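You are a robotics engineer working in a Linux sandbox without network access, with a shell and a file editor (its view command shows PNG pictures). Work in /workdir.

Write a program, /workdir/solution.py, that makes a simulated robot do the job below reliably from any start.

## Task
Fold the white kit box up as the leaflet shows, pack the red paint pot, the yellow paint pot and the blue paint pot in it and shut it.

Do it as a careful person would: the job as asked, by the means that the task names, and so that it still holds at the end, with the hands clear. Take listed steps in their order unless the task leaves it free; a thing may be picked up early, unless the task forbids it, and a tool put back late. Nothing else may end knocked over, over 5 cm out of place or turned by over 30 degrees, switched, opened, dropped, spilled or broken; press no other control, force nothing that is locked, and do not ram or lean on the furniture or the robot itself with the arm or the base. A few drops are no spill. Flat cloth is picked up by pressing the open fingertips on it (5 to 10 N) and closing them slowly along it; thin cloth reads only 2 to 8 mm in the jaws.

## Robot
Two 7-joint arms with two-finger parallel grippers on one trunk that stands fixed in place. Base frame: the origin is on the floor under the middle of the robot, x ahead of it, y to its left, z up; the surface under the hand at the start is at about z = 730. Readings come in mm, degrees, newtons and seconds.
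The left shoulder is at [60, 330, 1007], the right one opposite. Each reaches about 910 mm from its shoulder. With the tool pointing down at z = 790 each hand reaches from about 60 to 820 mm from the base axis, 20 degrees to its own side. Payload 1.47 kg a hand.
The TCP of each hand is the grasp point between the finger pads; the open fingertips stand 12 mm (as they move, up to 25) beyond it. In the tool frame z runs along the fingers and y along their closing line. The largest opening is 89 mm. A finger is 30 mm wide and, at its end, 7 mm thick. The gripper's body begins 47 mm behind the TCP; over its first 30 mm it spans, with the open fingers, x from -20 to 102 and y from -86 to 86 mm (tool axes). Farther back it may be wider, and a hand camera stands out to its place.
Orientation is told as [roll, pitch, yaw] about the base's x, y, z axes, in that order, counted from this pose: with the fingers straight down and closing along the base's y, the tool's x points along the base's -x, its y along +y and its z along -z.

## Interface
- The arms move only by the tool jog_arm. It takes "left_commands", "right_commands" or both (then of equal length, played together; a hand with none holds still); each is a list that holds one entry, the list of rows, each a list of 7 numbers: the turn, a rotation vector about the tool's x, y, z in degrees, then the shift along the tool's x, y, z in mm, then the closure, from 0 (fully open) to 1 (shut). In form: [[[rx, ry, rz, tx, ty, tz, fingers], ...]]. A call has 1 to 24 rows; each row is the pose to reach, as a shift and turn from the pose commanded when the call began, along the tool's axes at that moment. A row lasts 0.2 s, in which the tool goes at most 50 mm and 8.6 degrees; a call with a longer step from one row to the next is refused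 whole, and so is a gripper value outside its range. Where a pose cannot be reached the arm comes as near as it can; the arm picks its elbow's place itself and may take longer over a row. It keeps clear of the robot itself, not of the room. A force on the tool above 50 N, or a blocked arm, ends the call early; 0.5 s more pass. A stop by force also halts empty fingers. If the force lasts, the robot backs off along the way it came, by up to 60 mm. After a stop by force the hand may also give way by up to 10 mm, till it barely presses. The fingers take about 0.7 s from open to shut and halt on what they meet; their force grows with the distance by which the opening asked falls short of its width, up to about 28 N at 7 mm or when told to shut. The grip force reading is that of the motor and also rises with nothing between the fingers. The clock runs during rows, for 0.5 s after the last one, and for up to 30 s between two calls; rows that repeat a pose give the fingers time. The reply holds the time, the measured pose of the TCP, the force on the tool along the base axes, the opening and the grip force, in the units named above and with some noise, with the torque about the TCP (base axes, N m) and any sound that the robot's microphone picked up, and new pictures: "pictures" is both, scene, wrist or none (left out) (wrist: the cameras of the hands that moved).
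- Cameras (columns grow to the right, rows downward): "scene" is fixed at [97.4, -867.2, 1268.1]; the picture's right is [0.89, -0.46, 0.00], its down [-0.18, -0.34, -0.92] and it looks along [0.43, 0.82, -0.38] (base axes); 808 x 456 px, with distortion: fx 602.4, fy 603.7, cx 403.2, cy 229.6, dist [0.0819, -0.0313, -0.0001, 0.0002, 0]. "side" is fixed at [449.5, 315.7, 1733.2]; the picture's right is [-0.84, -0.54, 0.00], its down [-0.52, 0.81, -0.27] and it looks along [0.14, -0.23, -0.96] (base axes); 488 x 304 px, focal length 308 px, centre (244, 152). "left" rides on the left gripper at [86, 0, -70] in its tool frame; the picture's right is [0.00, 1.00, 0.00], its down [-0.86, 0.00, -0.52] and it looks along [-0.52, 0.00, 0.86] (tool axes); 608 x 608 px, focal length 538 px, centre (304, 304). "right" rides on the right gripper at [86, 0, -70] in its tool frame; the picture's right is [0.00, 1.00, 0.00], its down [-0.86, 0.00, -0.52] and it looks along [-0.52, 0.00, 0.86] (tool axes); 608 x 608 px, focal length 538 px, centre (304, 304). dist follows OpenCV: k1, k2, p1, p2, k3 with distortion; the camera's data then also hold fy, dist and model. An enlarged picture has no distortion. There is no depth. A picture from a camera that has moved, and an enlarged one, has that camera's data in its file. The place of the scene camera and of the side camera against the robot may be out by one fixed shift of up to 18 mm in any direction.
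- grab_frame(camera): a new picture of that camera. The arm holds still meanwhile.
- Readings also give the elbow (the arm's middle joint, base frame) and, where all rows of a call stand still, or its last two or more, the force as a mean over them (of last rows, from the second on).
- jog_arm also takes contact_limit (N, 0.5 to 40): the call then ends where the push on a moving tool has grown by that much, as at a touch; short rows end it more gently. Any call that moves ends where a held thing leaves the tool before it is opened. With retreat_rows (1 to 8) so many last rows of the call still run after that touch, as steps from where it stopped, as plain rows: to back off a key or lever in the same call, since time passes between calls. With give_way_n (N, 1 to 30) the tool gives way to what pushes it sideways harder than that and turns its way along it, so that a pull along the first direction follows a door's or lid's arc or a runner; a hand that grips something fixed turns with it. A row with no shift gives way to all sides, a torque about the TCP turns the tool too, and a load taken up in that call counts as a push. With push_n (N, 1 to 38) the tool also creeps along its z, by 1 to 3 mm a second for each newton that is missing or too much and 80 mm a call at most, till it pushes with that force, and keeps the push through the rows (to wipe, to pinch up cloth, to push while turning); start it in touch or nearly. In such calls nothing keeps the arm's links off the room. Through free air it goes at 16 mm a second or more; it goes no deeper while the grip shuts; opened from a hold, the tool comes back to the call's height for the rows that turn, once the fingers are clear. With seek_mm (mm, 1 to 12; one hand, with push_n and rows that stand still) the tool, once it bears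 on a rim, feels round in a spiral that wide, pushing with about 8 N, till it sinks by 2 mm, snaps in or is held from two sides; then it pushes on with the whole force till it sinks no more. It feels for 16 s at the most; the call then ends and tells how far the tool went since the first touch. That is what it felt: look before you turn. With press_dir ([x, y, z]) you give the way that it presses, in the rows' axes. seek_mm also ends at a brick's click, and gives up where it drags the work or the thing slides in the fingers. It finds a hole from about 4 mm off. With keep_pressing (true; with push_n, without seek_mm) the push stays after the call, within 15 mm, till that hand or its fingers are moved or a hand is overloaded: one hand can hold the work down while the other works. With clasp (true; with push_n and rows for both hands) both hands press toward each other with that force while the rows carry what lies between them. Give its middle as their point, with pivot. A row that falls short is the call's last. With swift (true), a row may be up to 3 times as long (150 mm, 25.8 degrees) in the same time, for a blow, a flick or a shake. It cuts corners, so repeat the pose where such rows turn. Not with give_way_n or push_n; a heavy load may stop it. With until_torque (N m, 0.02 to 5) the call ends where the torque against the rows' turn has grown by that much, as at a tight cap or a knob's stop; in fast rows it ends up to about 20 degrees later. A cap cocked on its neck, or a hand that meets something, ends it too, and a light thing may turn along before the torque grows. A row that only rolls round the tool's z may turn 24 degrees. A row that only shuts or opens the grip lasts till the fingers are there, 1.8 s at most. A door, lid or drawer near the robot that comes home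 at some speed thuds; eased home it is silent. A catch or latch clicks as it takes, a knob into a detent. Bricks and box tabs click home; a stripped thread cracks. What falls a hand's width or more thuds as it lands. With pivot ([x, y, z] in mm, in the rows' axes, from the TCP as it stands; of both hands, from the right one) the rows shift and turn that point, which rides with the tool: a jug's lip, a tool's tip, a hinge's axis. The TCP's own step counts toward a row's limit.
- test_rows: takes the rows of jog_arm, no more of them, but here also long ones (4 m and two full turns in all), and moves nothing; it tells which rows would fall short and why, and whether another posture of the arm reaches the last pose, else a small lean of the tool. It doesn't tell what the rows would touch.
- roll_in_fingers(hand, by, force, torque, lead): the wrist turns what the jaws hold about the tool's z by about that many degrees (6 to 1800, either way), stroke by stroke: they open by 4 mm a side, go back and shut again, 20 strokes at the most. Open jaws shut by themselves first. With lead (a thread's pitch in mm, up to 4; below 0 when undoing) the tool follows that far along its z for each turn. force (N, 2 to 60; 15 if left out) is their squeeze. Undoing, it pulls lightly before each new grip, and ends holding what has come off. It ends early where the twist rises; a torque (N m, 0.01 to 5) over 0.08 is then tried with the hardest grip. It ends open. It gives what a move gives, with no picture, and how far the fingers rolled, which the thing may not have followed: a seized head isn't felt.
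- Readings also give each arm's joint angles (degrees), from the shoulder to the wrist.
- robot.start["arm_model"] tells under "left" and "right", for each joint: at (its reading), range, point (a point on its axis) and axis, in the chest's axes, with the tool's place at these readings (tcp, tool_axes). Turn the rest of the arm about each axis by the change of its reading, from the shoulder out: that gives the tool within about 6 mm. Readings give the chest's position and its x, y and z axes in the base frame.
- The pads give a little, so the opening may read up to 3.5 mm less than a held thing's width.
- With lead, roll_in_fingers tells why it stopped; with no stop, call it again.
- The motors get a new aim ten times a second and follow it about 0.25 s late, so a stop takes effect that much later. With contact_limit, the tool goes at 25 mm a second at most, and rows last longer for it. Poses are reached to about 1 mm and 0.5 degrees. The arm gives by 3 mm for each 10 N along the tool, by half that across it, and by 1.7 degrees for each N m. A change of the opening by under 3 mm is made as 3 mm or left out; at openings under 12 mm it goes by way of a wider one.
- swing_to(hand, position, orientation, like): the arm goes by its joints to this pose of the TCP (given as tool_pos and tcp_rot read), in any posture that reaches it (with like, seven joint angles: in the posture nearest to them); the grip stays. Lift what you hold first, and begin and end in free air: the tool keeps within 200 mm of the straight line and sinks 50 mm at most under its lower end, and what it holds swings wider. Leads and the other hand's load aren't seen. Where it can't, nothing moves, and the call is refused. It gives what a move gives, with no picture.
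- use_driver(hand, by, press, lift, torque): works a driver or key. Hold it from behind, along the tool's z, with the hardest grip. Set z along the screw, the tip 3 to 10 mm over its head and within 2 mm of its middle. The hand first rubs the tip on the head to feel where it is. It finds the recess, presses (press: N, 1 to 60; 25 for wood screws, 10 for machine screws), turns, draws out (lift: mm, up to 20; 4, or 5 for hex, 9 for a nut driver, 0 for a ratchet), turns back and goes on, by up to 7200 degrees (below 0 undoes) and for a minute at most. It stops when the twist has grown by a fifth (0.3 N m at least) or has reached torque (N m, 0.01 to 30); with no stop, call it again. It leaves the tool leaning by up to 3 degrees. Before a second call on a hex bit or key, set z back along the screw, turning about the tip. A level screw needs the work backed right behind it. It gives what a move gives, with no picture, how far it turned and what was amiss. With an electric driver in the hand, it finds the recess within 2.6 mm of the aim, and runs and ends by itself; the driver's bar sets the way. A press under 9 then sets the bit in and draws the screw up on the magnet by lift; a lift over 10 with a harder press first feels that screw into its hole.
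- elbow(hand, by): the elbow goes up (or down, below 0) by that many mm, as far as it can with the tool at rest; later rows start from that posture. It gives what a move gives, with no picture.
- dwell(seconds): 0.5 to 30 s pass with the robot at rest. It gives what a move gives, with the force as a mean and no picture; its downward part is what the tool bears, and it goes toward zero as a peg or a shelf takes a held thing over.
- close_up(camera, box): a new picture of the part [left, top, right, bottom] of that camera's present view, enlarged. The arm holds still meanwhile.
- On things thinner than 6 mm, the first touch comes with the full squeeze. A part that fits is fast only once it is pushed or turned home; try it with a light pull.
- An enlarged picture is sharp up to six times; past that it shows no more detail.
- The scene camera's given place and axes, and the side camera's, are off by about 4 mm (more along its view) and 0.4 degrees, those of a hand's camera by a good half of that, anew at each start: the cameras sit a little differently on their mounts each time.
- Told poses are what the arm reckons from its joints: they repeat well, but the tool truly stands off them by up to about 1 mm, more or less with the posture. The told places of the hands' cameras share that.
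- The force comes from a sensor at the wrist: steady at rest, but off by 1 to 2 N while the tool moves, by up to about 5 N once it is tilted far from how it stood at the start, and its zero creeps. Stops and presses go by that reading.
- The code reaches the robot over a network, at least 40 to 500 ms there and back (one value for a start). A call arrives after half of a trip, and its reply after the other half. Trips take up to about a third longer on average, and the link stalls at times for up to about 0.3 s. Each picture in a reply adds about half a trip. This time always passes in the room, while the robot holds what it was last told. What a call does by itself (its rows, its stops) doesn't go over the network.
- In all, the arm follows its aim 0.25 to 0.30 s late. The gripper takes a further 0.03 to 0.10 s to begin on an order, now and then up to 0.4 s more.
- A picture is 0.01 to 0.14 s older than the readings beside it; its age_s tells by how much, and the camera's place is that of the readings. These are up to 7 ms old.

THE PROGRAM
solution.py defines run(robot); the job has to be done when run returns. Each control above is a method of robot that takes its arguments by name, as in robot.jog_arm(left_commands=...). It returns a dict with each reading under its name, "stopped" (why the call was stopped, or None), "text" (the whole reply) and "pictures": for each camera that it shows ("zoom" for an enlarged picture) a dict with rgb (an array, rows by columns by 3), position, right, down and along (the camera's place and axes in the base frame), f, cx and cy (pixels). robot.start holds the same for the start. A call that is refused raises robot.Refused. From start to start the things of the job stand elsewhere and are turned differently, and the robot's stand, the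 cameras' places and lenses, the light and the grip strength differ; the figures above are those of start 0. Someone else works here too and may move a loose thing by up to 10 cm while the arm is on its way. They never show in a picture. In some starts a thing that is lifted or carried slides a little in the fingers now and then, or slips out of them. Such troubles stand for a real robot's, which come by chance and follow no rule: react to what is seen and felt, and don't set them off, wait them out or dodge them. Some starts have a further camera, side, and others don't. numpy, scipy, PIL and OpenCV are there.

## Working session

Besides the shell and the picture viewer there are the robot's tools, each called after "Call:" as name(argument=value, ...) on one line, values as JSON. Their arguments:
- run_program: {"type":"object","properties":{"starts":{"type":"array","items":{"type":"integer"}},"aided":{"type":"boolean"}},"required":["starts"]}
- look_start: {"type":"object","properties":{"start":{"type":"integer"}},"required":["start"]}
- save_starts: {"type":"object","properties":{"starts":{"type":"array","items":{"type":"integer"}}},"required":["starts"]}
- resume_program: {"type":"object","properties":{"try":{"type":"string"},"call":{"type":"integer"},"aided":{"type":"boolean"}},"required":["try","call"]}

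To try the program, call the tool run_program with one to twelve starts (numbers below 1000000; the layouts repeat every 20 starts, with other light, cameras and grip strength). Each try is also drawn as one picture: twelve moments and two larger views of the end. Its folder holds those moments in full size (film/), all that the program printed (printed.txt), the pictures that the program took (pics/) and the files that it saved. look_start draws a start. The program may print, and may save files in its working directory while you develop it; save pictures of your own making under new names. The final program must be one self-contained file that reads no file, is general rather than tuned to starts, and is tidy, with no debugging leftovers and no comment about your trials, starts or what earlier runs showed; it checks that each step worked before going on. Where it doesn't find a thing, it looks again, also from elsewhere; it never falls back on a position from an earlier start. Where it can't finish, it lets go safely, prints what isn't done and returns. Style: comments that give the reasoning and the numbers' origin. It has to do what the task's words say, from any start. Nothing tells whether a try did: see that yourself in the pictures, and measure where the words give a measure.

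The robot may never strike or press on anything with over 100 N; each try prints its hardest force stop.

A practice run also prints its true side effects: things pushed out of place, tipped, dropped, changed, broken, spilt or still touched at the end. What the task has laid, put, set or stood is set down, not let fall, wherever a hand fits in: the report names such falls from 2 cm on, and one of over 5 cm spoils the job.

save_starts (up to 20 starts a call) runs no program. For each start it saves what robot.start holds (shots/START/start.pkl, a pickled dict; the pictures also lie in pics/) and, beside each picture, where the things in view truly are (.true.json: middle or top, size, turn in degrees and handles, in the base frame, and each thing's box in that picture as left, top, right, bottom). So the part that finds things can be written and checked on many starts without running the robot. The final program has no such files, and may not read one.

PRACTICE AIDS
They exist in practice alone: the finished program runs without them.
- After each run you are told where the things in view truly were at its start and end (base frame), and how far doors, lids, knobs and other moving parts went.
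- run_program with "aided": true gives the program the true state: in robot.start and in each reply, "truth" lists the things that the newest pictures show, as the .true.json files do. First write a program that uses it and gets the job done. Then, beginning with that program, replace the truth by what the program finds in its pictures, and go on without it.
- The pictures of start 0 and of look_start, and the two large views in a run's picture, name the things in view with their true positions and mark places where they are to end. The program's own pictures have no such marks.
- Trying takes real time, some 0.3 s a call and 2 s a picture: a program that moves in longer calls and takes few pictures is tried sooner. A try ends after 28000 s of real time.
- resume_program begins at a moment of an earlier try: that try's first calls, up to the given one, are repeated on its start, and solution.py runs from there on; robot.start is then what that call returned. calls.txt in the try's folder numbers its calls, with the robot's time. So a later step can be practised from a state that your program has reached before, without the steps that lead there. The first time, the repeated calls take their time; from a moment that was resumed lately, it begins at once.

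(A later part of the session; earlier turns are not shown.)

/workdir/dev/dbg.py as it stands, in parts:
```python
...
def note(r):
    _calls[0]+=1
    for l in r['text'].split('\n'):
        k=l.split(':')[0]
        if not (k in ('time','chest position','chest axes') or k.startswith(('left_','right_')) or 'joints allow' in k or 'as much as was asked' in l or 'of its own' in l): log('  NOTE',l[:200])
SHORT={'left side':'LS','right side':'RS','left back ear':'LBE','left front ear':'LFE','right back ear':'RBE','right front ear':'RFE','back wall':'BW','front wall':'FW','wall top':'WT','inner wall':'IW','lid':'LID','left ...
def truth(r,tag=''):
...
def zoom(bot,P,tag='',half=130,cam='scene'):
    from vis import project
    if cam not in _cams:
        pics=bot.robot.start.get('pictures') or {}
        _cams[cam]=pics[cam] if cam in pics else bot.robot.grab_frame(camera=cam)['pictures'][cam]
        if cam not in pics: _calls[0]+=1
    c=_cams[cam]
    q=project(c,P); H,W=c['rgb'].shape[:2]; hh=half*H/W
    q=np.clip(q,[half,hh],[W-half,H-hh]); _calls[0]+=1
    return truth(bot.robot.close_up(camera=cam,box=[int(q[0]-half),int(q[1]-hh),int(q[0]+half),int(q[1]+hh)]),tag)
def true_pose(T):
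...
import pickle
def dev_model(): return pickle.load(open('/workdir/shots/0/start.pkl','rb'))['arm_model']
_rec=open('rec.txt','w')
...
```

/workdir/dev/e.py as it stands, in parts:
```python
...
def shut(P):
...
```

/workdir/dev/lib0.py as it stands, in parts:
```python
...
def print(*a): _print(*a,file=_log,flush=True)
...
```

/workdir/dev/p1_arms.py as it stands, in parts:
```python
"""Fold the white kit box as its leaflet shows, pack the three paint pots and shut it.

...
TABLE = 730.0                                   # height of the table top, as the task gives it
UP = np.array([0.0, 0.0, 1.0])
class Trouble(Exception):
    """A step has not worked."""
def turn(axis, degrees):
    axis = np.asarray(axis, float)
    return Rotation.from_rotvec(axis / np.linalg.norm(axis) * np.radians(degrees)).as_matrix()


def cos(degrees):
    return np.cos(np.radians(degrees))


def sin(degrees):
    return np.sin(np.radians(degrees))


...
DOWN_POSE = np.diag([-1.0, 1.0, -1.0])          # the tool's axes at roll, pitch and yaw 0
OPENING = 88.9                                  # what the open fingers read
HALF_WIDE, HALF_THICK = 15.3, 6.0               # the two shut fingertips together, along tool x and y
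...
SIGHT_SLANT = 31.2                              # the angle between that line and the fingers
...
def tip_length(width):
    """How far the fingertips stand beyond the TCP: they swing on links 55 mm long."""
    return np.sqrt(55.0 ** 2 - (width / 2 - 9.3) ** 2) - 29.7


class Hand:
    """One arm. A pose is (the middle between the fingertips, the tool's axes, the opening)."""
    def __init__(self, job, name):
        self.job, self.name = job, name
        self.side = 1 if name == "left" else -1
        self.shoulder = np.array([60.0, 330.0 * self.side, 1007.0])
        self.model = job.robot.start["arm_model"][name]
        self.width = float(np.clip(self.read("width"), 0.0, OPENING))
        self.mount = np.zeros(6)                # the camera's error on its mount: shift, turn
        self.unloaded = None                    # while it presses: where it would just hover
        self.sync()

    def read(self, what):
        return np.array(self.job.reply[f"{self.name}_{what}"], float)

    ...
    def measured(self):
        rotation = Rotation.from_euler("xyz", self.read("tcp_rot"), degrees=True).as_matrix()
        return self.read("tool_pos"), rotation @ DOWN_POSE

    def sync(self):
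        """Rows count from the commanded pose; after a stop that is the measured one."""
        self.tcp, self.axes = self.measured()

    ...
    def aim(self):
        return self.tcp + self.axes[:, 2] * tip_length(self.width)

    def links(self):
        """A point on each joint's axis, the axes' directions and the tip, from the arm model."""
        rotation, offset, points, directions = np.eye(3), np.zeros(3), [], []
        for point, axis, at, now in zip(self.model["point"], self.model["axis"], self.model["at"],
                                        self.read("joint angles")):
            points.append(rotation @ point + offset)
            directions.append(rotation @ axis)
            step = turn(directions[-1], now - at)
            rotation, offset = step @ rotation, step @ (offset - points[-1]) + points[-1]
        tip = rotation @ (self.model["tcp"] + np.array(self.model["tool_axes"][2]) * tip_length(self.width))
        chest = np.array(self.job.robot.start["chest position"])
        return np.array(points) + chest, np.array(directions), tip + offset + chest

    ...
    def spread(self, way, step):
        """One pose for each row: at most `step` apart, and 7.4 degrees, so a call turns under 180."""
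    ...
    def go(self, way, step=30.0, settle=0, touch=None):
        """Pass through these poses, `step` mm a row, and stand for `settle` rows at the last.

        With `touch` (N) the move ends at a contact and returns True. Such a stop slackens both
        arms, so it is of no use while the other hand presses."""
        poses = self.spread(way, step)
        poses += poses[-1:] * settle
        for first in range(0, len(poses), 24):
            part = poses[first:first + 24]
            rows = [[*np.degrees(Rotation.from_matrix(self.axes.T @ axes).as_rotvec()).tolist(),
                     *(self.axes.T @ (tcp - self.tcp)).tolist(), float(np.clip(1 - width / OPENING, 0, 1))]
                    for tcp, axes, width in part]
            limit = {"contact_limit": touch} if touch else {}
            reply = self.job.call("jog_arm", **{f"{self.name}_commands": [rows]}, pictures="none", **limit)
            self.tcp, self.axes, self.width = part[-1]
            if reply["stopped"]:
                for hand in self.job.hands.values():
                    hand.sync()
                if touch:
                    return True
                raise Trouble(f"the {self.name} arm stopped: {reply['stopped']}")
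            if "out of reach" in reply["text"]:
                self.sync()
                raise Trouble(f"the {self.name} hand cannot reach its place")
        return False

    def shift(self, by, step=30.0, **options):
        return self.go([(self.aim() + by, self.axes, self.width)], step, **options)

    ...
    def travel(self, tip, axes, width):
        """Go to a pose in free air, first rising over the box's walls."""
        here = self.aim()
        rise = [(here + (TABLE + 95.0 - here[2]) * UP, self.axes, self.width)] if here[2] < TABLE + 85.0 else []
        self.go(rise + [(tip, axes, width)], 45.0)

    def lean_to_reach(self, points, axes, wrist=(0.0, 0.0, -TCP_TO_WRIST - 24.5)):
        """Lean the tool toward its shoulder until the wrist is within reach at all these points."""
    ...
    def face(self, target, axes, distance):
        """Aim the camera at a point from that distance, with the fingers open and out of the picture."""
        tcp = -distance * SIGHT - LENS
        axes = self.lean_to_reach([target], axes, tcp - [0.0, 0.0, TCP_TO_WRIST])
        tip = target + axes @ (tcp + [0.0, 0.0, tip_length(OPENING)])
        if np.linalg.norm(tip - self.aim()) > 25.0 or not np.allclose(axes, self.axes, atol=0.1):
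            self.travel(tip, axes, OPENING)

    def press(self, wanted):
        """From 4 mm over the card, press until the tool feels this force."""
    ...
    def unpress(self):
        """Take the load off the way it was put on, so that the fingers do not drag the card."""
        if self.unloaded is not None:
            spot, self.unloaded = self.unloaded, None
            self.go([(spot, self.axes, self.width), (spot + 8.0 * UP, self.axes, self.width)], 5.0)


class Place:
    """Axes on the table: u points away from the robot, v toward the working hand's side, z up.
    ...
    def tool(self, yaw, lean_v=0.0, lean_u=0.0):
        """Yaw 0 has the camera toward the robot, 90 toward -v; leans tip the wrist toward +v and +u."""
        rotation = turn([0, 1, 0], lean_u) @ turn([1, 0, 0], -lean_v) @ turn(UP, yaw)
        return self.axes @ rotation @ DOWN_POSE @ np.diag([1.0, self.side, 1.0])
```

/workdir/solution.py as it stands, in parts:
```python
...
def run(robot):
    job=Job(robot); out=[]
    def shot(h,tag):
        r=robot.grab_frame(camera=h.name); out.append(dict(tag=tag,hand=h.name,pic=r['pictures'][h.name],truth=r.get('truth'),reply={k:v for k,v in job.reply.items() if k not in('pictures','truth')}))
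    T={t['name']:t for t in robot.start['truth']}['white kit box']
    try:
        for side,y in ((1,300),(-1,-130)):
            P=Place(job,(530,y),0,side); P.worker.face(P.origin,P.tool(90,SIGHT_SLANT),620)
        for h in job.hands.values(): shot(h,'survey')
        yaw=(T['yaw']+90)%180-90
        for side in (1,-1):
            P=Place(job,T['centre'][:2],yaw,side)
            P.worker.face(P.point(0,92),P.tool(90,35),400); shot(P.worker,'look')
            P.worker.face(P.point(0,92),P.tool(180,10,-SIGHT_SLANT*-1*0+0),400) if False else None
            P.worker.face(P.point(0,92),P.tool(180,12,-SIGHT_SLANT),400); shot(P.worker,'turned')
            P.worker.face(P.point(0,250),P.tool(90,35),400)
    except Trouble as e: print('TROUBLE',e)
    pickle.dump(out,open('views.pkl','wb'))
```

View /workdir/dev/v.png

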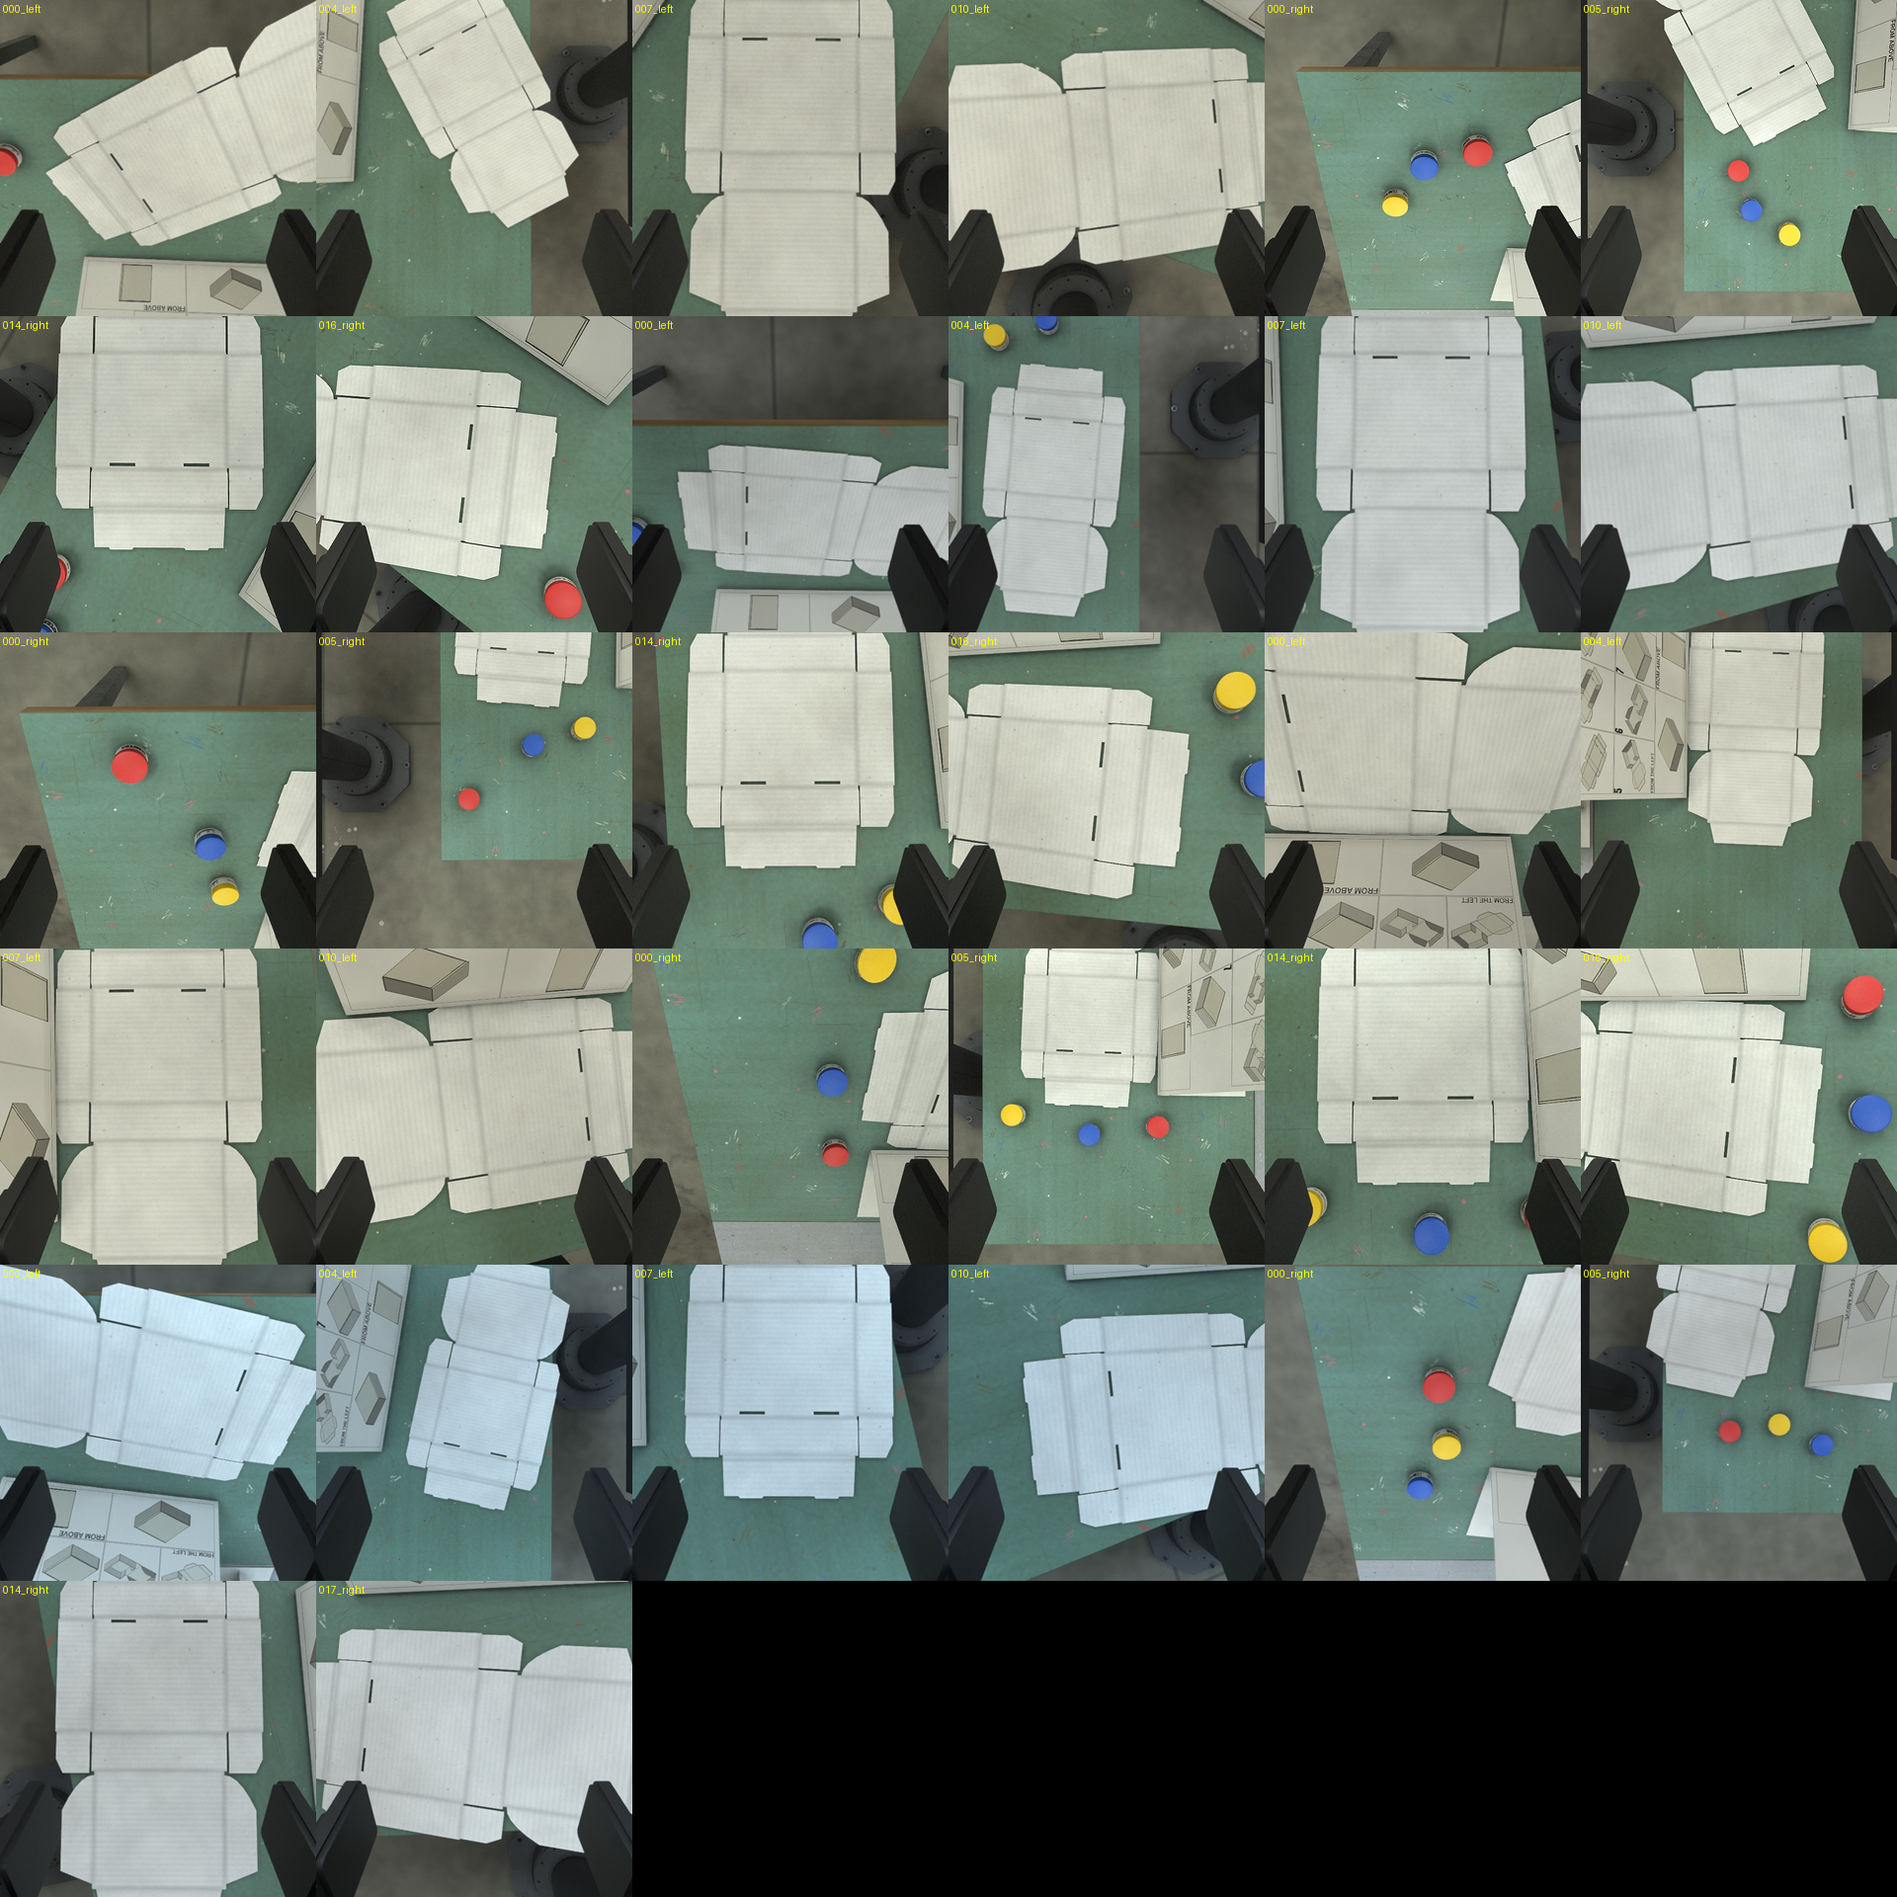

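```bash
cd /workdir && df -h . | tail -1; grep pinch runs/021_start*/log.txt; python3 - <<'E'
import pickle,numpy as np
np.set_printoptions(suppress=True,precision=0,linewidth=160)
print([n for n in range(20) if any('dist' in pickle.load(open(f'shots/{n}/start.pkl','rb'))['pictures'][h] for h in ('left','right'))], {round(pickle.load(open(f'shots/{n}/start.pkl','rb'))['pictures']['left']['f']) for n in range(20)})
for n in (6,8):
  for v in pickle.load(open(f'runs/035_start{n}/views.pkl','rb'))[:4]:
    h=v['hand']; print(v['tag'],h,np.array(v['reply'][h+'_tool_pos']),np.array(v['reply'][h+'_tcp_rot']),np.array(v['reply'][h+'_joint angles']))
print([t for t in v['truth'] if 'pot' in t['name'] or t['name'].endswith('box') or 'left side' in t['name']][:3])
E
cat > dev/p2_sight.py <<'E'
# ---------------------------------------------------------------------------------------- the box

# The blank as measured in pictures, from the middle of its base: u across, v toward the lid.
CARD = 2.7
SIDE_U, WALL_V, EAR_V = 96.5, 86.5, 83.2        # creases of the sides, of the two walls, of the ears
WALL_HIGH, WALL_TOP, INNER_WALL = 53.1, 7.0, 51.4
WING_U, LID_LONG = 91.9, 163.7
LID_V = WALL_V + WALL_HIGH
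FLAP_V = LID_V + LID_LONG
SIGNS = {"near": -1, "far": 1}                  # along u, as the robot sees the box


def blank_panels():
    """name: (parent, a point on its crease, the way it points when flat, its flat outline)."""
    def across(half, v, to_half, to_v):
        return [(half, v), (to_half, to_v), (-to_half, to_v), (-half, v)]

    top_v, inner_v = -LID_V, -LID_V - WALL_TOP
    edge_v = inner_v - INNER_WALL
    panels = {
        "base": (None, (0, 0), (0, 1), across(SIDE_U, -WALL_V, SIDE_U, WALL_V)),
        "front wall": ("base", (0, -WALL_V), (0, -1), across(97, -WALL_V, 97, top_v)),
        "wall top": ("front wall", (0, top_v), (0, -1), across(95, top_v, 93, inner_v)),
        "inner wall": ("wall top", (0, inner_v), (0, -1), across(93, inner_v, 90, edge_v)),
        "back wall": ("base", (0, WALL_V), (0, 1), across(96, WALL_V, 96, LID_V)),
        "lid": ("back wall", (0, LID_V), (0, 1), across(WING_U, LID_V, WING_U, FLAP_V)),
        "flap": ("lid", (0, FLAP_V), (0, 1), across(86.5, FLAP_V, 75, 349)),
    }
    ear = np.array([(99.5, EAR_V), (147.5, EAR_V), (147.5, 124), (137.3, 143.5), (99.5, 143.5)])
    wing = np.array([(WING_U, 146.5), (100.7, 148.7), (109, 153.7), (118, 163.3), (127.3, 177.7),
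                     (136.5, 195.3), (136.5, 279.5), (WING_U, 297.3)])
    side = np.array([(SIDE_U, -EAR_V), (149.5, -EAR_V), (149.5, EAR_V), (SIDE_U, EAR_V)])
    tab = np.array([(35, edge_v), (70, edge_v), (68, -201), (37, -201)])
    for which, sign in SIGNS.items():
        panels[f"{which} side"] = ("base", (sign * SIDE_U, 0), (sign, 0), side * [sign, 1])
        panels[f"{which} back ear"] = (f"{which} side", (0, EAR_V), (0, 1), ear * [sign, 1])
        panels[f"{which} front ear"] = (f"{which} side", (0, -EAR_V), (0, -1), ear * [sign, -1])
        panels[f"{which} wing"] = ("lid", (sign * WING_U, 0), (sign, 0), wing * [sign, 1])
        panels[f"{which} tab"] = ("inner wall", (0, edge_v), (0, -1), tab * [sign, 1])
    return panels


PANELS = blank_panels()


class Box:
    """Where the box stands and how far each crease is folded. The lid lies toward y * side."""

    def __init__(self, centre, yaw, side, angles=None):
        self.centre, self.yaw, self.side = np.array(centre, float), float(yaw), side
        self.angles = dict(angles or dict.fromkeys(PANELS, 0.0))

    def moved(self, centre, yaw):
        return Box(centre, yaw, self.side, self.angles)

    def bent(self, angles):
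        return Box(self.centre, self.yaw, self.side, {**self.angles, **angles})

    def points(self, flat):
        """Points (u, v) of the box's frame on the table."""
        flat = np.asarray(flat, float) * [1, self.side]
        return np.c_[self.centre + flat @ turn(UP, self.yaw)[:2, :2].T, np.full(len(flat), TABLE)]

    def slabs(self):
        """Each panel's corners in space: those of its lower face, then those of its upper."""
        frames = {None: (turn(UP, self.yaw) @ np.diag([1.0, self.side, 1.0]), np.append(self.centre, TABLE))}
        slabs = []
        for name, (parent, crease, out, outline) in PANELS.items():
            rotation, offset = frames[parent]
            fold, pivot = turn((out[1], -out[0], 0), self.angles[name]), np.append(crease, CARD / 2)
            frames[name] = rotation, offset = rotation @ fold, offset + rotation @ (pivot - fold @ pivot)
            slabs.append(np.array([[(u, v, z) for u, v in outline] for z in (0.0, CARD)]) @ rotation.T + offset)
        return slabs

    def distance(self, other):
        """How far the box has gone, a degree counting as 3 mm: that is what it moves the flaps."""
        return np.linalg.norm(self.centre - other.centre) + 3.0 * abs(self.yaw - other.yaw)


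# ------------------------------------------------------------------------------------------- sight

CELL = 3.0                                      # the plan of the table: rows run along x, columns along y
PLAN = np.stack(np.meshgrid(np.arange(150.0, 990.0, CELL), np.arange(-570.0, 750.0, CELL), TABLE,
                            indexing="ij"), axis=-1)[:, :, 0]
POT_RADIUS, POT_HIGH = 23.0, 29.0
POTS = ("red", "yellow", "blue")
# Balls (x, y, z, radius in tool axes) that cover a hand from its palm to its wrist, and its camera.
HAND_BALLS = [(0, 28, -45, 36), (0, -28, -45, 36), (0, 0, -80, 58), (-10, 0, -115, 58), (0, 0, -160, 60),
              (0, 0, -205, 62), (0, 0, -250, 70), (92, 0, -80, 38), (70, 0, -110, 26), (48, 0, -130, 26)]
ARM_RADIUS = 85.0                               # covers the forearm and the upper arm


def cells(points):
    """Column and row on the plan."""
    return ((np.asarray(points)[..., :2] - PLAN[0, 0, :2]) / CELL)[..., ::-1]


def fill(shape, outlines):
    """A mask of the convex hulls of these sets of (column, row)."""
    mask = np.zeros(shape, np.uint8)
    for outline in outlines:
        cv2.fillConvexPoly(mask, cv2.convexHull(np.round(outline * 16).astype(np.int32)), 1, shift=4)
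    return mask


def clearance(free):
    """For each cell of the plan, how far it is from the nearest that is not free."""
    return CELL * cv2.distanceTransform(free.astype(np.uint8), cv2.DIST_L2, 5)


class Picture:
    """What a hand's camera sees now, and which pixels the robot itself hides."""

    def __init__(self, hand):
        data = hand.job.robot.grab_frame(camera=hand.name)["pictures"][hand.name]
        self.hand, self.rgb = hand, np.asarray(data["rgb"], np.float32)
        self.position = np.array(data["position"], float)
        self.axes = np.array([data["right"], data["down"], data["along"]], float)
        self.focal, self.middle = data["f"], np.array([data["cx"], data["cy"]]) - 0.5
        self.seen = np.ones(self.rgb.shape[:2], np.uint8)
        for centre, radius in self.robot_balls():
            depth = (centre - self.position) @ self.axes[2]
            if depth > radius:
                size = self.focal * radius * np.linalg.norm(centre - self.position) / depth ** 2
                cv2.circle(self.seen, np.round(self.project(centre)).astype(int).tolist(), int(size), 0, -1)

    def robot_balls(self):
        for hand in self.hand.job.hands.values():
            tcp, axes = hand.measured()
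            half, length = hand.read("width") / 2, tip_length(hand.read("width"))
            balls = [(x, sign * (half + y), length - z, radius) for sign in (1, -1) for x in (9, -9)
                     for y, z, radius in ((3, 5, 10), (5, 18, 12), (6, 32, 13), (12, 48, 18))]
            if hand is not self.hand:
                balls += HAND_BALLS + [(0, sign * (half + 28), length - 66, 26) for sign in (1, -1)]
                joints = hand.links()[0]
                for a, b in ((joints[1], joints[3]), (joints[3], joints[5])):
                    yield from ((point, ARM_RADIUS) for point in np.linspace(a, b, 8))
            yield from ((tcp + axes @ ball[:3], ball[3]) for ball in balls)

    def lens(self, mount=None):
        """The camera's place and axes, put right for its error on the mount."""
        mount = self.hand.mount if mount is None else mount
        return self.position + mount[:3] @ self.axes, Rotation.from_rotvec(mount[3:], degrees=True).as_matrix() @ self.axes

    def project(self, points, mount=None):
        position, axes = self.lens(mount)
        local = (points - position) @ axes.T
        return self.middle + self.focal * local[..., :2] / np.maximum(local[..., 2:], 1.0)

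    def on_level(self, pixels, height):
        """Where the rays through these pixels meet that height."""
        position, axes = self.lens()
        rays = (np.asarray(pixels) - self.middle) / self.focal @ axes[:2] + axes[2]
        return position + rays * (height - position[2]) / rays[..., 2:]

    def sample(self, image, pixels):
        """The image's values at these pixels (an array of rows); 0 outside it."""
        return cv2.remap(image, pixels.astype(np.float32), None, cv2.INTER_LINEAR)

    def table_top(self):
        """Where the green top shows. All else is grey or white, whatever the colour cast."""
        red, green, blue = cv2.split(cv2.GaussianBlur(self.rgb, (0, 0), 2.0) + 10.0)
        greenness = np.clip(128.0 + 200.0 * np.log(green / red), 0, 255).astype(np.uint8)
        limit, _ = cv2.threshold(greenness[self.seen > 0], 0, 1, cv2.THRESH_OTSU)
        return ((greenness > limit) & (blue < 1.3 * green) & (self.seen > 0)).astype(np.uint8)

    def pots(self):
        """The pots in view, by their lids: discs of a strong colour and of the right size."""
        red, green, blue = cv2.split(cv2.GaussianBlur(self.rgb, (0, 0), 1.0) + 8.0)
        lids = {"red": (red > 1.6 * green) & (red > 1.4 * blue) & (green < 1.35 * blue),
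                "yellow": (red > 1.6 * blue) & (green > 1.55 * blue) & (red < 1.5 * green) & (green > 90),
                "blue": (blue > 1.4 * green) & (blue > 1.8 * red)}
        found = {}
        for colour, mask in lids.items():
            mask = cv2.morphologyEx(mask.astype(np.uint8), cv2.MORPH_OPEN, np.ones((5, 5), np.uint8))
            for outline in cv2.findContours(mask, cv2.RETR_EXTERNAL, cv2.CHAIN_APPROX_NONE)[0]:
                # The lid's coloured rim shows too, so its outline is taken 3 mm under the top.
                rim = self.on_level(outline[:, 0], TABLE + POT_HIGH - 3.0)[:, :2].astype(np.float32)
                centre, radius = cv2.minEnclosingCircle(rim)
                if 0.85 < radius / POT_RADIUS < 1.3 and cv2.contourArea(rim) > 0.72 * np.pi * radius ** 2:
                    found[colour] = np.append(centre, TABLE)
        return found


class TableTop:
    """The bare part of the table, its near edge, and how far back the leaflet leaves it free."""

    def __init__(self, pictures, box, pots):
        bare = np.max([picture.sample(picture.table_top(), picture.project(PLAN)) for picture in pictures], axis=0)
        bare = cv2.morphologyEx(bare, cv2.MORPH_OPEN, np.ones((3, 3), np.uint8))
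        rows = np.flatnonzero(bare.sum(axis=1) * CELL > 200.0)
        if not len(rows):
            raise Trouble("the table is not to be seen")
        self.edge = PLAN[rows[0], 0, 0]
        bare |= fill(bare.shape, [cells(slab.reshape(-1, 3)) for slab in box.slabs()])
        for pot in pots.values():
            cv2.circle(bare, np.round(cells(pot)).astype(int).tolist(), int(45.0 / CELL), 1, -1)
        bare[:rows[0]] = 0
        self.bare = cv2.morphologyEx(bare, cv2.MORPH_CLOSE, np.ones((7, 7), np.uint8))    # flecks of paint
        # The hands work behind the box from y = 150 to 330.
        lane = self.bare[rows[0] + int(200.0 / CELL):, (PLAN[0, :, 1] > 150.0) & (PLAN[0, :, 1] < 330.0)]
        self.back = self.edge + 200.0 + CELL * np.cumprod(lane.mean(axis=1) > 0.9).sum()


E
cat > dev/p3_steps.py <<'E'
# ------------------------------------------------------------------------- looking, holding, sliding

class Job:
    """The robot and what it knows of the table."""

    def __init__(self, robot):
        self.robot, self.reply = robot, robot.start
        self.hands = {name: Hand(self, name) for name in ("left", "right")}
        self.box = self.table = None
        self.pots = {}

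    def call(self, control, **arguments):
        try:
            self.reply = getattr(self.robot, control)(**arguments)
        except self.robot.Refused as refusal:
            raise Trouble(f"{control} was refused: {refusal}") from refusal
        return self.reply

    def place(self, side):
        return Place(self, self.box.centre, self.box.yaw, side)


def overlook(job, side, spot=None):
    """A picture from high over one hand's half of the table; it covers 700 mm square."""
    place = Place(job, spot or (530.0, 300.0 if side > 0 else -130.0), 0.0, side)
    place.worker.face(place.origin, place.tool(90, SIGHT_SLANT), 620.0)
    return Picture(place.worker)


def watch(place, from_afar=False):
    """The working hand looks at the box from its own side, clear of the other hand."""
    if from_afar:
        place.worker.face(place.point(0, 215), place.tool(90, 52), 430.0)
    else:
        place.worker.face(place.point(0, 92), place.tool(90, 35), 400.0)


def look(job, hand, bent=()):
    """Find the box anew, and the angles named in `bent`. Returns how far it has gone."""
    before = job.box
    job.box = fit_box([Picture(hand)], before, bent)
    return job.box.distance(before)


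def approach(job, side, hover, from_afar=False):
    """Bring the holding hand to hover(place); the other sees that the box is still there then."""
    for _ in range(4):
        place = job.place(side)
        watch(place, from_afar)
        place.holder.travel(*hover(place))
        if look(job, place.worker) < 10.0:
            return job.place(side)
    raise Trouble("the box does not stay in its place")


def hold(job, side, u, v, newtons, against=(0, 0)):
    """Pin the card to the table at (u, v) with the shut fingers, leaning away from the other hand.

    The finger is also braced against a push that will come from that direction, which doubles
    what friction holds."""
    def hover(place):
        # The 2 degrees keep the tip from landing dead flat, which jolts.
        axes = place.holder.lean_to_reach([place.point(u, v), place.point(u, v - 10, 90)], place.tool(180, -30, -2))
        return place.point(u, v - 10, 85), axes, 0.0

    place = approach(job, side, hover, from_afar=v > LID_V)
    hand = place.holder
    low = CARD + HALF_WIDE * abs(hand.axes[2, 0]) + HALF_THICK * abs(hand.axes[2, 1])
    if hand.go([(place.point(u, v, low + 4), hand.axes, 0.0)], touch=6.0):
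        raise Trouble("something is in the holding hand's way")
    # An arm that is 40 mm from its aim counts as blocked.
    newtons = min(newtons, 29.0 / np.linalg.norm(hand.give() @ UP))
    hand.press(newtons * UP - 0.22 * newtons * (against[0] * place.u + against[1] * place.v))
    look(job, place.worker)
    return job.place(side)


def release(hand):
    hand.unpress()
    hand.shift(75.0 * UP)


def pinch(job, side, spot, tool, least):
    """The holding hand takes a standing wall between its pads; `least` is what that must read."""
    place = approach(job, side, lambda at: (at.point(*spot) + 65.0 * UP, at.tool(*tool), 32.0), from_afar=True)
    hand = place.holder
    hand.go([(place.point(*spot) + 45.0 * UP, place.tool(*tool), 32.0)])
    if hand.go([(place.point(*spot), hand.axes, 32.0)], touch=5.0):
        raise Trouble("the fingers have landed on the wall")
    hand.grip(0.0)
    if not least < hand.read("width") < least + 9.0:
        raise Trouble("the fingers have missed the wall")
    return place


def pinch_front(job):
    """From the robot's side, which leaves the room over the box to the lid."""
    return pinch(job, job.box.side, (-15, -83, 31), (180, 0, -45), 5.0)


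def unpinch(hand):
    hand.grip(30.0)
    hand.shift(65.0 * UP)


def way_to(box, centre):
    """The box's poses, 16 mm apart, on its way to stand square at that spot."""
    goal = box.moved(centre, 0.0)
    return [box.moved(box.centre + share * (goal.centre - box.centre), (1 - share) * box.yaw)
            for share in np.linspace(0.0, 1.0, int(box.distance(goal) / 16.0) + 2)]


def slide(job, take_hold, centre):
    """Slide the box over the table, by a wall, to stand square at that spot."""
    for _ in range(3):
        if job.box.distance(job.box.moved(centre, 0.0)) < 18.0:
            return
        place = take_hold(job)
        hand, way = place.holder, way_to(job.box, centre)
        turns = [turn(UP, box.yaw - job.box.yaw) for box in way]
        hand.go([(np.append(box.centre, TABLE) + rotation @ (hand.aim() - place.origin), rotation @ hand.axes, 0.0)
                 for box, rotation in zip(way, turns)])
        job.box = way[-1]
        unpinch(hand)
        watch(job.place(place.side), from_afar=True)
        look(job, place.worker)
    raise Trouble("the box does not follow the hand")


def stations(job):
    """Where the box is to stand for its walls, and where for its lid.

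    Along x: with its base just on the table, no nearer than the elbows can fold (430), and with
    200 mm free behind it for a hand. Along y: so that an upright hand, which reaches 690 mm,
    gets behind the far side and the far wing, and the other hand across to hold the card."""
    x = max(job.table.edge + 115.0, min(430.0, job.table.back - 200.0))
    aside = np.sqrt(max(690.0 ** 2 - (x + 105.0) ** 2, 100.0 ** 2))
    return (x, 190.0), (x, 30.0 if job.box.side > 0 else min(190.0, aside - 62.0))


# ----------------------------------------------------------------------------------------- folding

class Edge:
    """The shut fingers, narrow side first, at the cut edge of a flap that lies on the table.

    `a` counts from the crease out to the fingers' leading face. Only this side bites on the edge:
    the pads and the fingers' backs slope, and ride up over it."""

    def __init__(self, hand, crease, out, length, axes):
        self.hand, self.crease, self.out, self.length = hand, crease, out, length
        self.across = np.cross(UP, out)
        self.axes = turn(self.across, -1.2) @ turn(out, 1.2) @ axes        # a corner leads, never a face
        self.floor, self.free = 0.0, hand.force()

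    def at(self, a, z, bias=0.0):
        return self.crease + self.out * (a + HALF_WIDE) + UP * z + bias, self.axes, 0.0

    def where(self):
        tip = self.hand.tip() - self.crease
        return tip @ self.out - HALF_WIDE, tip[2]

    def push(self):
        return (self.hand.force() - self.free) @ self.out

    def feel_floor(self):
        """The card is 2.7 mm thick and the arm true to 1 mm, so the height is taken by touch."""
        hand, a = self.hand, self.length - 2 * HALF_WIDE - 8.0
        hand.travel(*self.at(a, 90))
        hand.go([self.at(a, 30), self.at(a, 8)], 20, settle=1)
        self.free = hand.force()
        hand.go([self.at(a, 0.5)], 4, settle=1)
        self.floor = self.where()[1] - CARD
        hand.go([self.at(a, 8), self.at(self.length + 8, 8)], 20)

    def load(self, edge, z, newtons):
        """Go down beside the edge and push on it. Returns where it is and how far the arm yields."""
        hand = self.hand
        hand.go([self.at(edge + 8, z)], 4.0, settle=1)
        z -= max(0.0, self.where()[1] - z - 0.8)
        hand.go([self.at(edge + 8, z), self.at(edge - 1.5, z)], 4.0, settle=1)
        for _ in range(7):
            if self.push() > newtons - 1.8:
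                return self.where()[0], hand.aim() - hand.tip()
            if self.push() < 2.0:
                hand.shift(-3.0 * self.out, settle=1)
            else:
                drag = (hand.force() - self.free) @ self.across * self.across
                hand.shift(-hand.give() @ (1.1 * (newtons - self.push()) * self.out - drag), 3.0, settle=1)
        raise Trouble("the fingers do not find the card's edge")

    def prise(self, aside):
        """Lift a short flap to 50 degrees. Returns how far its crease is from where it was seen.

        An unbroken crease resists with 5 N at the edge, and friction there is about 0.45: with
        15 N of push the edge rides up on the fingertip. It slips off near 20 degrees, but then
        stays far enough up for the finger's side to bear on it."""
        hand, length, edge, crease = self.hand, self.length, self.length, self.crease
        for newtons in (15.0, 17.0, 19.0):
            self.crease = crease
            edge, bias = self.load(edge, self.floor - 0.6, newtons)
            give = hand.give()
            hand.go([self.at(edge - length * (1 - cos(t)), self.floor + length * sin(t),
                             bias - give @ (newtons * (cos(t) - 1) * self.out + (newtons * sin(t) - min(0.26 * t, 5.0)) * UP))
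                     for t in np.linspace(0, 34, 8)[1:]])
            hand.go([self.at(edge + 8, 0.4 * length), self.at(edge + 8, 5, aside)], 10)
            self.crease = crease + aside
            edge, bias = self.load(edge - 1, self.floor + 1, newtons - 7)
            offset = edge - length * cos(9.6)
            hand.go([self.at(offset + length * cos(t), self.floor + 1 + length * (sin(t) - sin(6)), bias)
                     for t in np.linspace(6, 50, 9)[1:]], settle=1)
            if self.push() > 2.0:
                return offset
            hand.go([self.at(edge + 9, self.where()[1] + 3), self.at(edge + 9, 4)], 15)
        raise Trouble("the flap slips off the fingers")

    def sweep(self, offset, start, angle, seconds):
        """Carry a raised flap on to that angle, let the crease relax there, and leave it."""
        radius, give = 0.79 * self.length, self.hand.give()

        def on(t):
            bias = -3.5 * give @ (sin(t) * self.out - cos(t) * UP)      # a broken crease resists with 3.5 N
            if t < 90:      # the finger's side bears on the edge; from upright on, its tip on the face
                return self.at(offset + self.length * cos(t) + CARD / 2 * sin(t),
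                               min(radius, self.length * sin(t) - 7), bias)
            return self.at(offset + radius * cos(t) + CARD / 2 * sin(t), radius * sin(t) + CARD / 2 * (1 - cos(t)), bias)

        self.hand.go([on(t) for t in np.linspace(start, angle, 12)], settle=1)
        self.hand.job.call("dwell", seconds=seconds)
        self.hand.go([on(t) for t in np.linspace(angle, 70, 6)[1:]] + [self.at(offset + 0.6 * self.length, 95)], 25)


# name: where the card is held, where the crease is worked, how far the fingers step along it once
# the flap is up (away from the holder, or toward the middle), the way the flap points, its length,
# the tool's yaw (camera over the card, save where the holder is), the angle to bend it to, the
# seconds to keep it there, and the least angle at which it has to stay.
# The sides can go no farther, since their ears then meet the card; they stay at 84. The wings stay
# at 95 and so slip into the box. The flap stays at 55: the lid has no catch, and only a flap that
# springs against the front wall keeps it down.
FLAPS = {
    "near side": ((10, -55), (-SIDE_U, 5), 35, (-1, 0), 53.0, 180, 146, 8.0, 76),
    "far side": ((-30, -55), (SIDE_U, 5), 35, (1, 0), 53.0, 0, 146, 8.0, 76),
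    "flap": ((0, 195), (0, FLAP_V), 0, (0, 1), 45.7, 270, 100, 0.5, 44),
    "far wing": ((-35, 195), (WING_U, 268), -12, (1, 0), 44.6, 0, 166, 3.0, 88),
    "near wing": ((35, 195), (-WING_U, 268), -12, (-1, 0), 44.6, 180, 166, 3.0, 88),
}


def fold_flap(job, name):
    """Stand up a side, a wing or the lid's flap."""
    held, crease, aside, out, length, yaw, angle, seconds, least = FLAPS[name]
    on_lid = held[1] > LID_V
    side = job.box.side if on_lid else 1        # the box stands on the left hand's side
    place = hold(job, side, *held, 33.0, out)
    for _ in range(3):
        edge = Edge(place.worker, place.point(*crease), out[0] * place.u + out[1] * place.v, length, place.tool(yaw))
        start = job.box.angles[name]
        if start < 35.0:
            edge.feel_floor()
            edge.sweep(edge.prise(aside * place.v), 60.0, angle, seconds)
        elif start < least:
            edge.crease = edge.crease + aside * place.v
            place.worker.travel(*edge.at(length * cos(start) + 12, 90))
            place.worker.go([edge.at(length * cos(start) + 12, length * sin(start) - 14)], 20)
            edge.sweep(0.0, start, angle + 3.0, seconds + 2.0)
        watch(place, on_lid)
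        look(job, place.worker, [name])
        if job.box.angles[name] >= least:
            return release(place.holder)
        place = job.place(side)
    raise Trouble(f"the {name} stays at {job.box.angles[name]:.0f} degrees")


def fingertip(axes):
    """The corners of the shut fingers' lowest 20 mm, from their tip."""
    sections = ((HALF_WIDE, HALF_THICK, 0), (HALF_WIDE, HALF_THICK, 20), (8, 12.5, 8.5), (8, 12.5, 20))
    return np.array([(x * wide, y * thick, -up) for wide, thick, up in sections for x in (1, -1) for y in (1, -1)]) @ axes.T


def sweep_ear(place, sign, seconds):
    """Swing an ear round, with the fingers 38 mm from its crease, until it lies against its side."""
    hand = place.worker
    axes = hand.lean_to_reach([place.point(sign * 135, 125, 30), place.point(sign * 75, 40, 30)], place.tool(25))

    def on(t, clear=0.0):
        along, normal = place.axes @ [-sign * sin(t), cos(t), 0], place.axes @ [sign * cos(t), sin(t), 0]
        spot = place.point(sign * 99.5, EAR_V, 30) + 38.0 * along       # the side leans out by 3 mm up there
        return spot + normal * (CARD / 2 + clear - (fingertip(axes) @ normal).min()), axes, 0.0

    first = on(-5, 14.0)
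    hand.travel(first[0] + 60.0 * UP, axes, 0.0)
    hand.go([first])
    hand.go([on(t, -1.0) for t in np.linspace(0, 172, 18)], 25)
    hand.job.call("dwell", seconds=seconds)
    back = [on(t) for t in np.linspace(172, 80, 6)[1:]]
    hand.go(back + [(back[-1][0] + 60.0 * UP, axes, 0.0)], 25)


def fold_ears(job, end):
    """Fold in the two ears at the "back" or "front"; they stay at 90 to 95 degrees."""
    side = job.box.side if end == "back" else -job.box.side
    ears = {f"{which} {end} ear": sign for which, sign in SIGNS.items()}
    place = hold(job, side, 0, -50, 18.0)
    for _ in range(3):
        for name, sign in ears.items():
            if job.box.angles[name] < 70.0:
                sweep_ear(place, sign, 0.5 if end == "back" else 3.0)
        watch(place)
        look(job, place.worker, [*ears, "near side", "far side"])
        if min(job.box.angles[name] for name in ears) >= 70.0:
            return release(place.holder)
        place = job.place(side)
    raise Trouble(f"a {end} ear does not stay in")


def square_sides(job, place):
    """Folding the ears pushes the sides out, and their creases let them stay so: push them back."""
    hand = place.worker
    for which, sign in SIGNS.items():
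        out = sign * place.u
        axes = hand.lean_to_reach([place.point(sign * 140, -20, 30)], place.tool(180))
        spot = place.point(sign * SIDE_U, 40, 38) - out * (fingertip(axes) @ out).min()
        hand.travel(spot + 30.0 * out + 55.0 * UP, axes, 0.0)
        hand.go([(spot + 30.0 * out, axes, 0.0)])
        hand.go([(spot, axes, 0.0)], 8, settle=1)
        hand.go([(spot + 15.0 * out, axes, 0.0), (spot + 15.0 * out + 55.0 * UP, axes, 0.0)], 25)
    watch(place)
    look(job, hand, ["near side", "far side"])
    if min(job.box.angles["near side"], job.box.angles["far side"]) < 78.0:
        raise Trouble("a side stands too far out for the front wall")


def prise_front(place):
    """Lift the long front flap's edge some 20 mm. Returns the place of the front wall's crease.

    Pushed end on, the flap buckles at the wall top with the front wall still flat, so the edge
    is led round that crease, the push growing from 11 to 17 N as friction allows."""
    hand, length = place.worker, WALL_HIGH + WALL_TOP + INNER_WALL
    edge = Edge(hand, place.point(0, WALL_V), place.v, length, place.tool(90))
    edge.feel_floor()
    end, bias = edge.load(length, edge.floor - 0.6, 10.0)
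    give, push = hand.give(), edge.push()

    def on(t, newtons):
        a = WALL_HIGH + WALL_TOP * cos(t / 2) + INNER_WALL * cos(t) + CARD / 2 * sin(t)
        z = WALL_TOP * sin(t / 2) + INNER_WALL * sin(t) + CARD / 2 * (1 - cos(t))
        slope = t - min(t / 3, 17.0)
        force = (newtons * cos(slope) - push) * edge.out + newtons * sin(slope) * UP
        return edge.at(end - length + a, edge.floor + z, bias - give @ force)

    hand.go([on(*point) for point in ((3, 11), (8, 13), (14, 15), (20, 16), (27, 17), (34, 17), (41, 17),
                                      (48, 16), (55, 15), (62, 15))], 8, settle=1)
    lifted = edge.push() > 2.5
    hand.go([on(55, 6), edge.at(100, 42), edge.at(125, 42), edge.at(125, 60)], 12)
    if not lifted:
        raise Trouble("the front flap slips off the fingers")
    return edge.crease + edge.out * (end - length + 0.8) + UP * edge.floor


# The way of the inner fingertip: out from the front wall's crease, up, the tool's lean, the opening.
# The leaning fingers go under the flap and raise it. Then they open astride the wall: the outer one
# keeps it upright while the inner one draws the inner wall over and down, and they shut on both.
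ROLL_OVER = ((106, 6, 37, 0), (92, 16, 37, 0), (78, 32, 37, 0), (62, 50, 37, 0), (42, 66, 37, 0), (20, 78, 37, 0),
             (0, 84, 37, 0), (-18, 84, 37, 20), (-32, 76, 37, 40), (-40, 66, 37, 55), (-43, 56, 37, 56),
             (-43, 47, 30, 51), (-39, 38, 21, 44), (-33, 30, 12, 36), (-26, 26, 4, 28), (-18, 26, 0, 20))


def roll_over(place, crease):
    hand = place.worker

    def pose(a, z, lean, width):
        return (crease + place.v * (a + width / 2 * cos(lean)) + UP * (z - width / 2 * sin(lean)),
                place.tool(180, lean), width)

    hand.go([pose(128, 60, 37, 0), pose(128, 6, 37, 0)], 20, settle=1)
    free = hand.force()
    hand.go([pose(*point) for point in ROLL_OVER[:2]], 10)
    if np.linalg.norm(hand.force() - free) > 9.0:
        hand.go([pose(128, 16, 37, 0)], 10)
        raise Trouble("the fingers have not got under the front flap")
    for part in (ROLL_OVER[2:9], ROLL_OVER[9:]):
        hand.go([pose(*point) for point in part], 10, settle=1)


def press_tabs_home(place, middle):
    """Press the wall top down, with the wall between the fingers, until both tabs click.

    Leaning 45 degrees along the wall brings the edge of the palm onto its middle. The pads stick,
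    so after one full squeeze they only guide the wall."""
    hand, axes = place.worker, place.tool(180, 0, -45)
    hand.go([(middle + 30.0 * UP, place.tool(180, 0, -20), 20.0), (middle + 28.0 * UP, axes, 20.0)], 10, settle=1)
    hand.grip(0.0)
    hand.grip(7.0)
    hand.go([(middle + 20.0 * UP, axes, 7.0)], 4, settle=1)
    free, clicks = hand.force() - 5.0 * UP, 0
    hand.unloaded = hand.aim()
    for newtons in (13.0, 20.0, 25.0, 29.0, 32.0, 35.0, 37.0):      # the tabs take about 27 N
        hand.shift(-hand.give() @ (newtons * UP - (hand.force() - free)), 4, settle=2)
        clicks += hand.job.reply["text"].count("click")
        if clicks >= 2:
            break
    spot, hand.unloaded = hand.unloaded, None
    hand.go([(spot + 3.0 * UP, axes, 7.0)], 5, settle=1)
    unpinch(hand)
    return clicks >= 2


def fold_front(job):
    """Raise the front wall, roll its inner wall over the ears and click the tabs into their slots."""
    side, walls = -job.box.side, ["front wall", "wall top", "inner wall"]
    place = hold(job, side, 0, -50, 30.0, (0, 0.6))
    square_sides(job, place)
    place = job.place(side)
    crease = prise_front(place) if job.box.angles["front wall"] < 20.0 else place.point(0, WALL_V)
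    crease = crease + 35.0 * place.u            # so that the leaning palm comes to the wall's middle
    roll_over(place, crease)
    clicked = press_tabs_home(place, crease - 3.5 * place.v)
    watch(place)
    job.box = job.box.bent({"front wall": 90.0, "wall top": 82.0, "inner wall": 98.0})
    look(job, place.worker, [walls[0], "near side", "far side"])
    if not clicked or job.box.angles["front wall"] < 80.0:
        raise Trouble("the front wall's tabs have not clicked home")
    release(place.holder)


# ---------------------------------------------------------------------------------------- the pots

# In the box, clear of each other, of the fingers, and of where the wings and the flap come down.
POT_SPOTS = {"red": (47, 28), "yellow": (-47, 28), "blue": (0, -22)}
POT_GRIP = 6.0                                  # the fingertips' height over a pot's bottom


def find_pots(job, colours=POTS):
    """Look over the table for these pots, from other spots too if one is hidden."""
    found = {}
    for side, spot in ((-1, None), (-1, (640.0, -200.0)), (-1, (500.0, 30.0)), (1, None)):
        if spot:
            overlook(job, 1)
        found.update(overlook(job, side, spot).pots())
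        if all(colour in found for colour in colours):
            return job.pots.update(found)
    raise Trouble("a paint pot is not to be seen")


def pot_tool(hand, spot):
    """Camera toward the shoulder: a lean for reach is then about the closing line, and the pads
    stay upright on the pot."""
    out = spot - hand.shoulder
    yaw = hand.side * max(hand.side * np.degrees(np.arctan2(out[1], out[0])) + 12.0, -10.0)
    return hand.lean_to_reach([spot + 10.0 * UP, spot + 100.0 * UP], turn(UP, yaw) @ DOWN_POSE)


def pot_grip(spot, axes):
    return spot + UP * (POT_GRIP + HALF_WIDE * abs(axes[2, 0]) + POT_RADIUS * abs(axes[2, 1]))


def holds_pot(hand):
    return 2 * POT_RADIUS - 7.0 < hand.read("width") < 2 * POT_RADIUS + 5.0 and hand.width < 2 * POT_RADIUS - 7.0


def pick_pot(job, hand, colour):
    """Grip a pot, having seen from right above it that it is still there."""
    for _ in range(4):
        pot = job.pots[colour]
        hand.travel(pot + 95.0 * UP, pot_tool(hand, pot), OPENING)
        seen = Picture(hand).pots()
        if colour not in seen:
            find_pots(job, [colour])
            continue
        job.pots[colour] = seen[colour]
        if np.linalg.norm(seen[colour] - pot) < 12.0:
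            break
    else:
        raise Trouble(f"the {colour} pot does not stay in its place")
    grip = pot_grip(job.pots[colour] + CARD * UP, hand.axes)
    hand.go([(grip + 55.0 * UP, hand.axes, 66.0)], 15)
    if hand.go([(grip, hand.axes, 66.0)], touch=5.0):
        raise Trouble(f"the fingers have met something over the {colour} pot")
    hand.grip(30.0)
    if not holds_pot(hand):
        raise Trouble(f"the fingers have missed the {colour} pot")


def set_down(hand, spot):
    """Lower the pot until it stands, since it may have slid in the fingers, and only then let go."""
    grip = pot_grip(spot, hand.axes)
    hand.go([(grip + (hand.aim() - grip)[2] * UP, hand.axes, hand.width)])
    if not holds_pot(hand):
        raise Trouble("the pot has slipped from the fingers")
    if hand.go([(grip - 5.0 * UP, hand.axes, hand.width)], touch=4.0) and hand.tip()[2] > grip[2] + 22.0:
        raise Trouble("something is under the pot")
    hand.go([(hand.tip() + 0.5 * UP, hand.axes, hand.width)])
    hand.grip(58.0)
    hand.shift(85.0 * UP)
    hand.grip(OPENING)


def pot_hand(job, colour):
    return job.hands["right" if job.pots[colour][1] < 280.0 else "left"]


def work_area(job):
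    """On the plan: where the blank and the low parts of the hands have still to pass."""
    box, (for_walls, for_lid) = job.box, stations(job)

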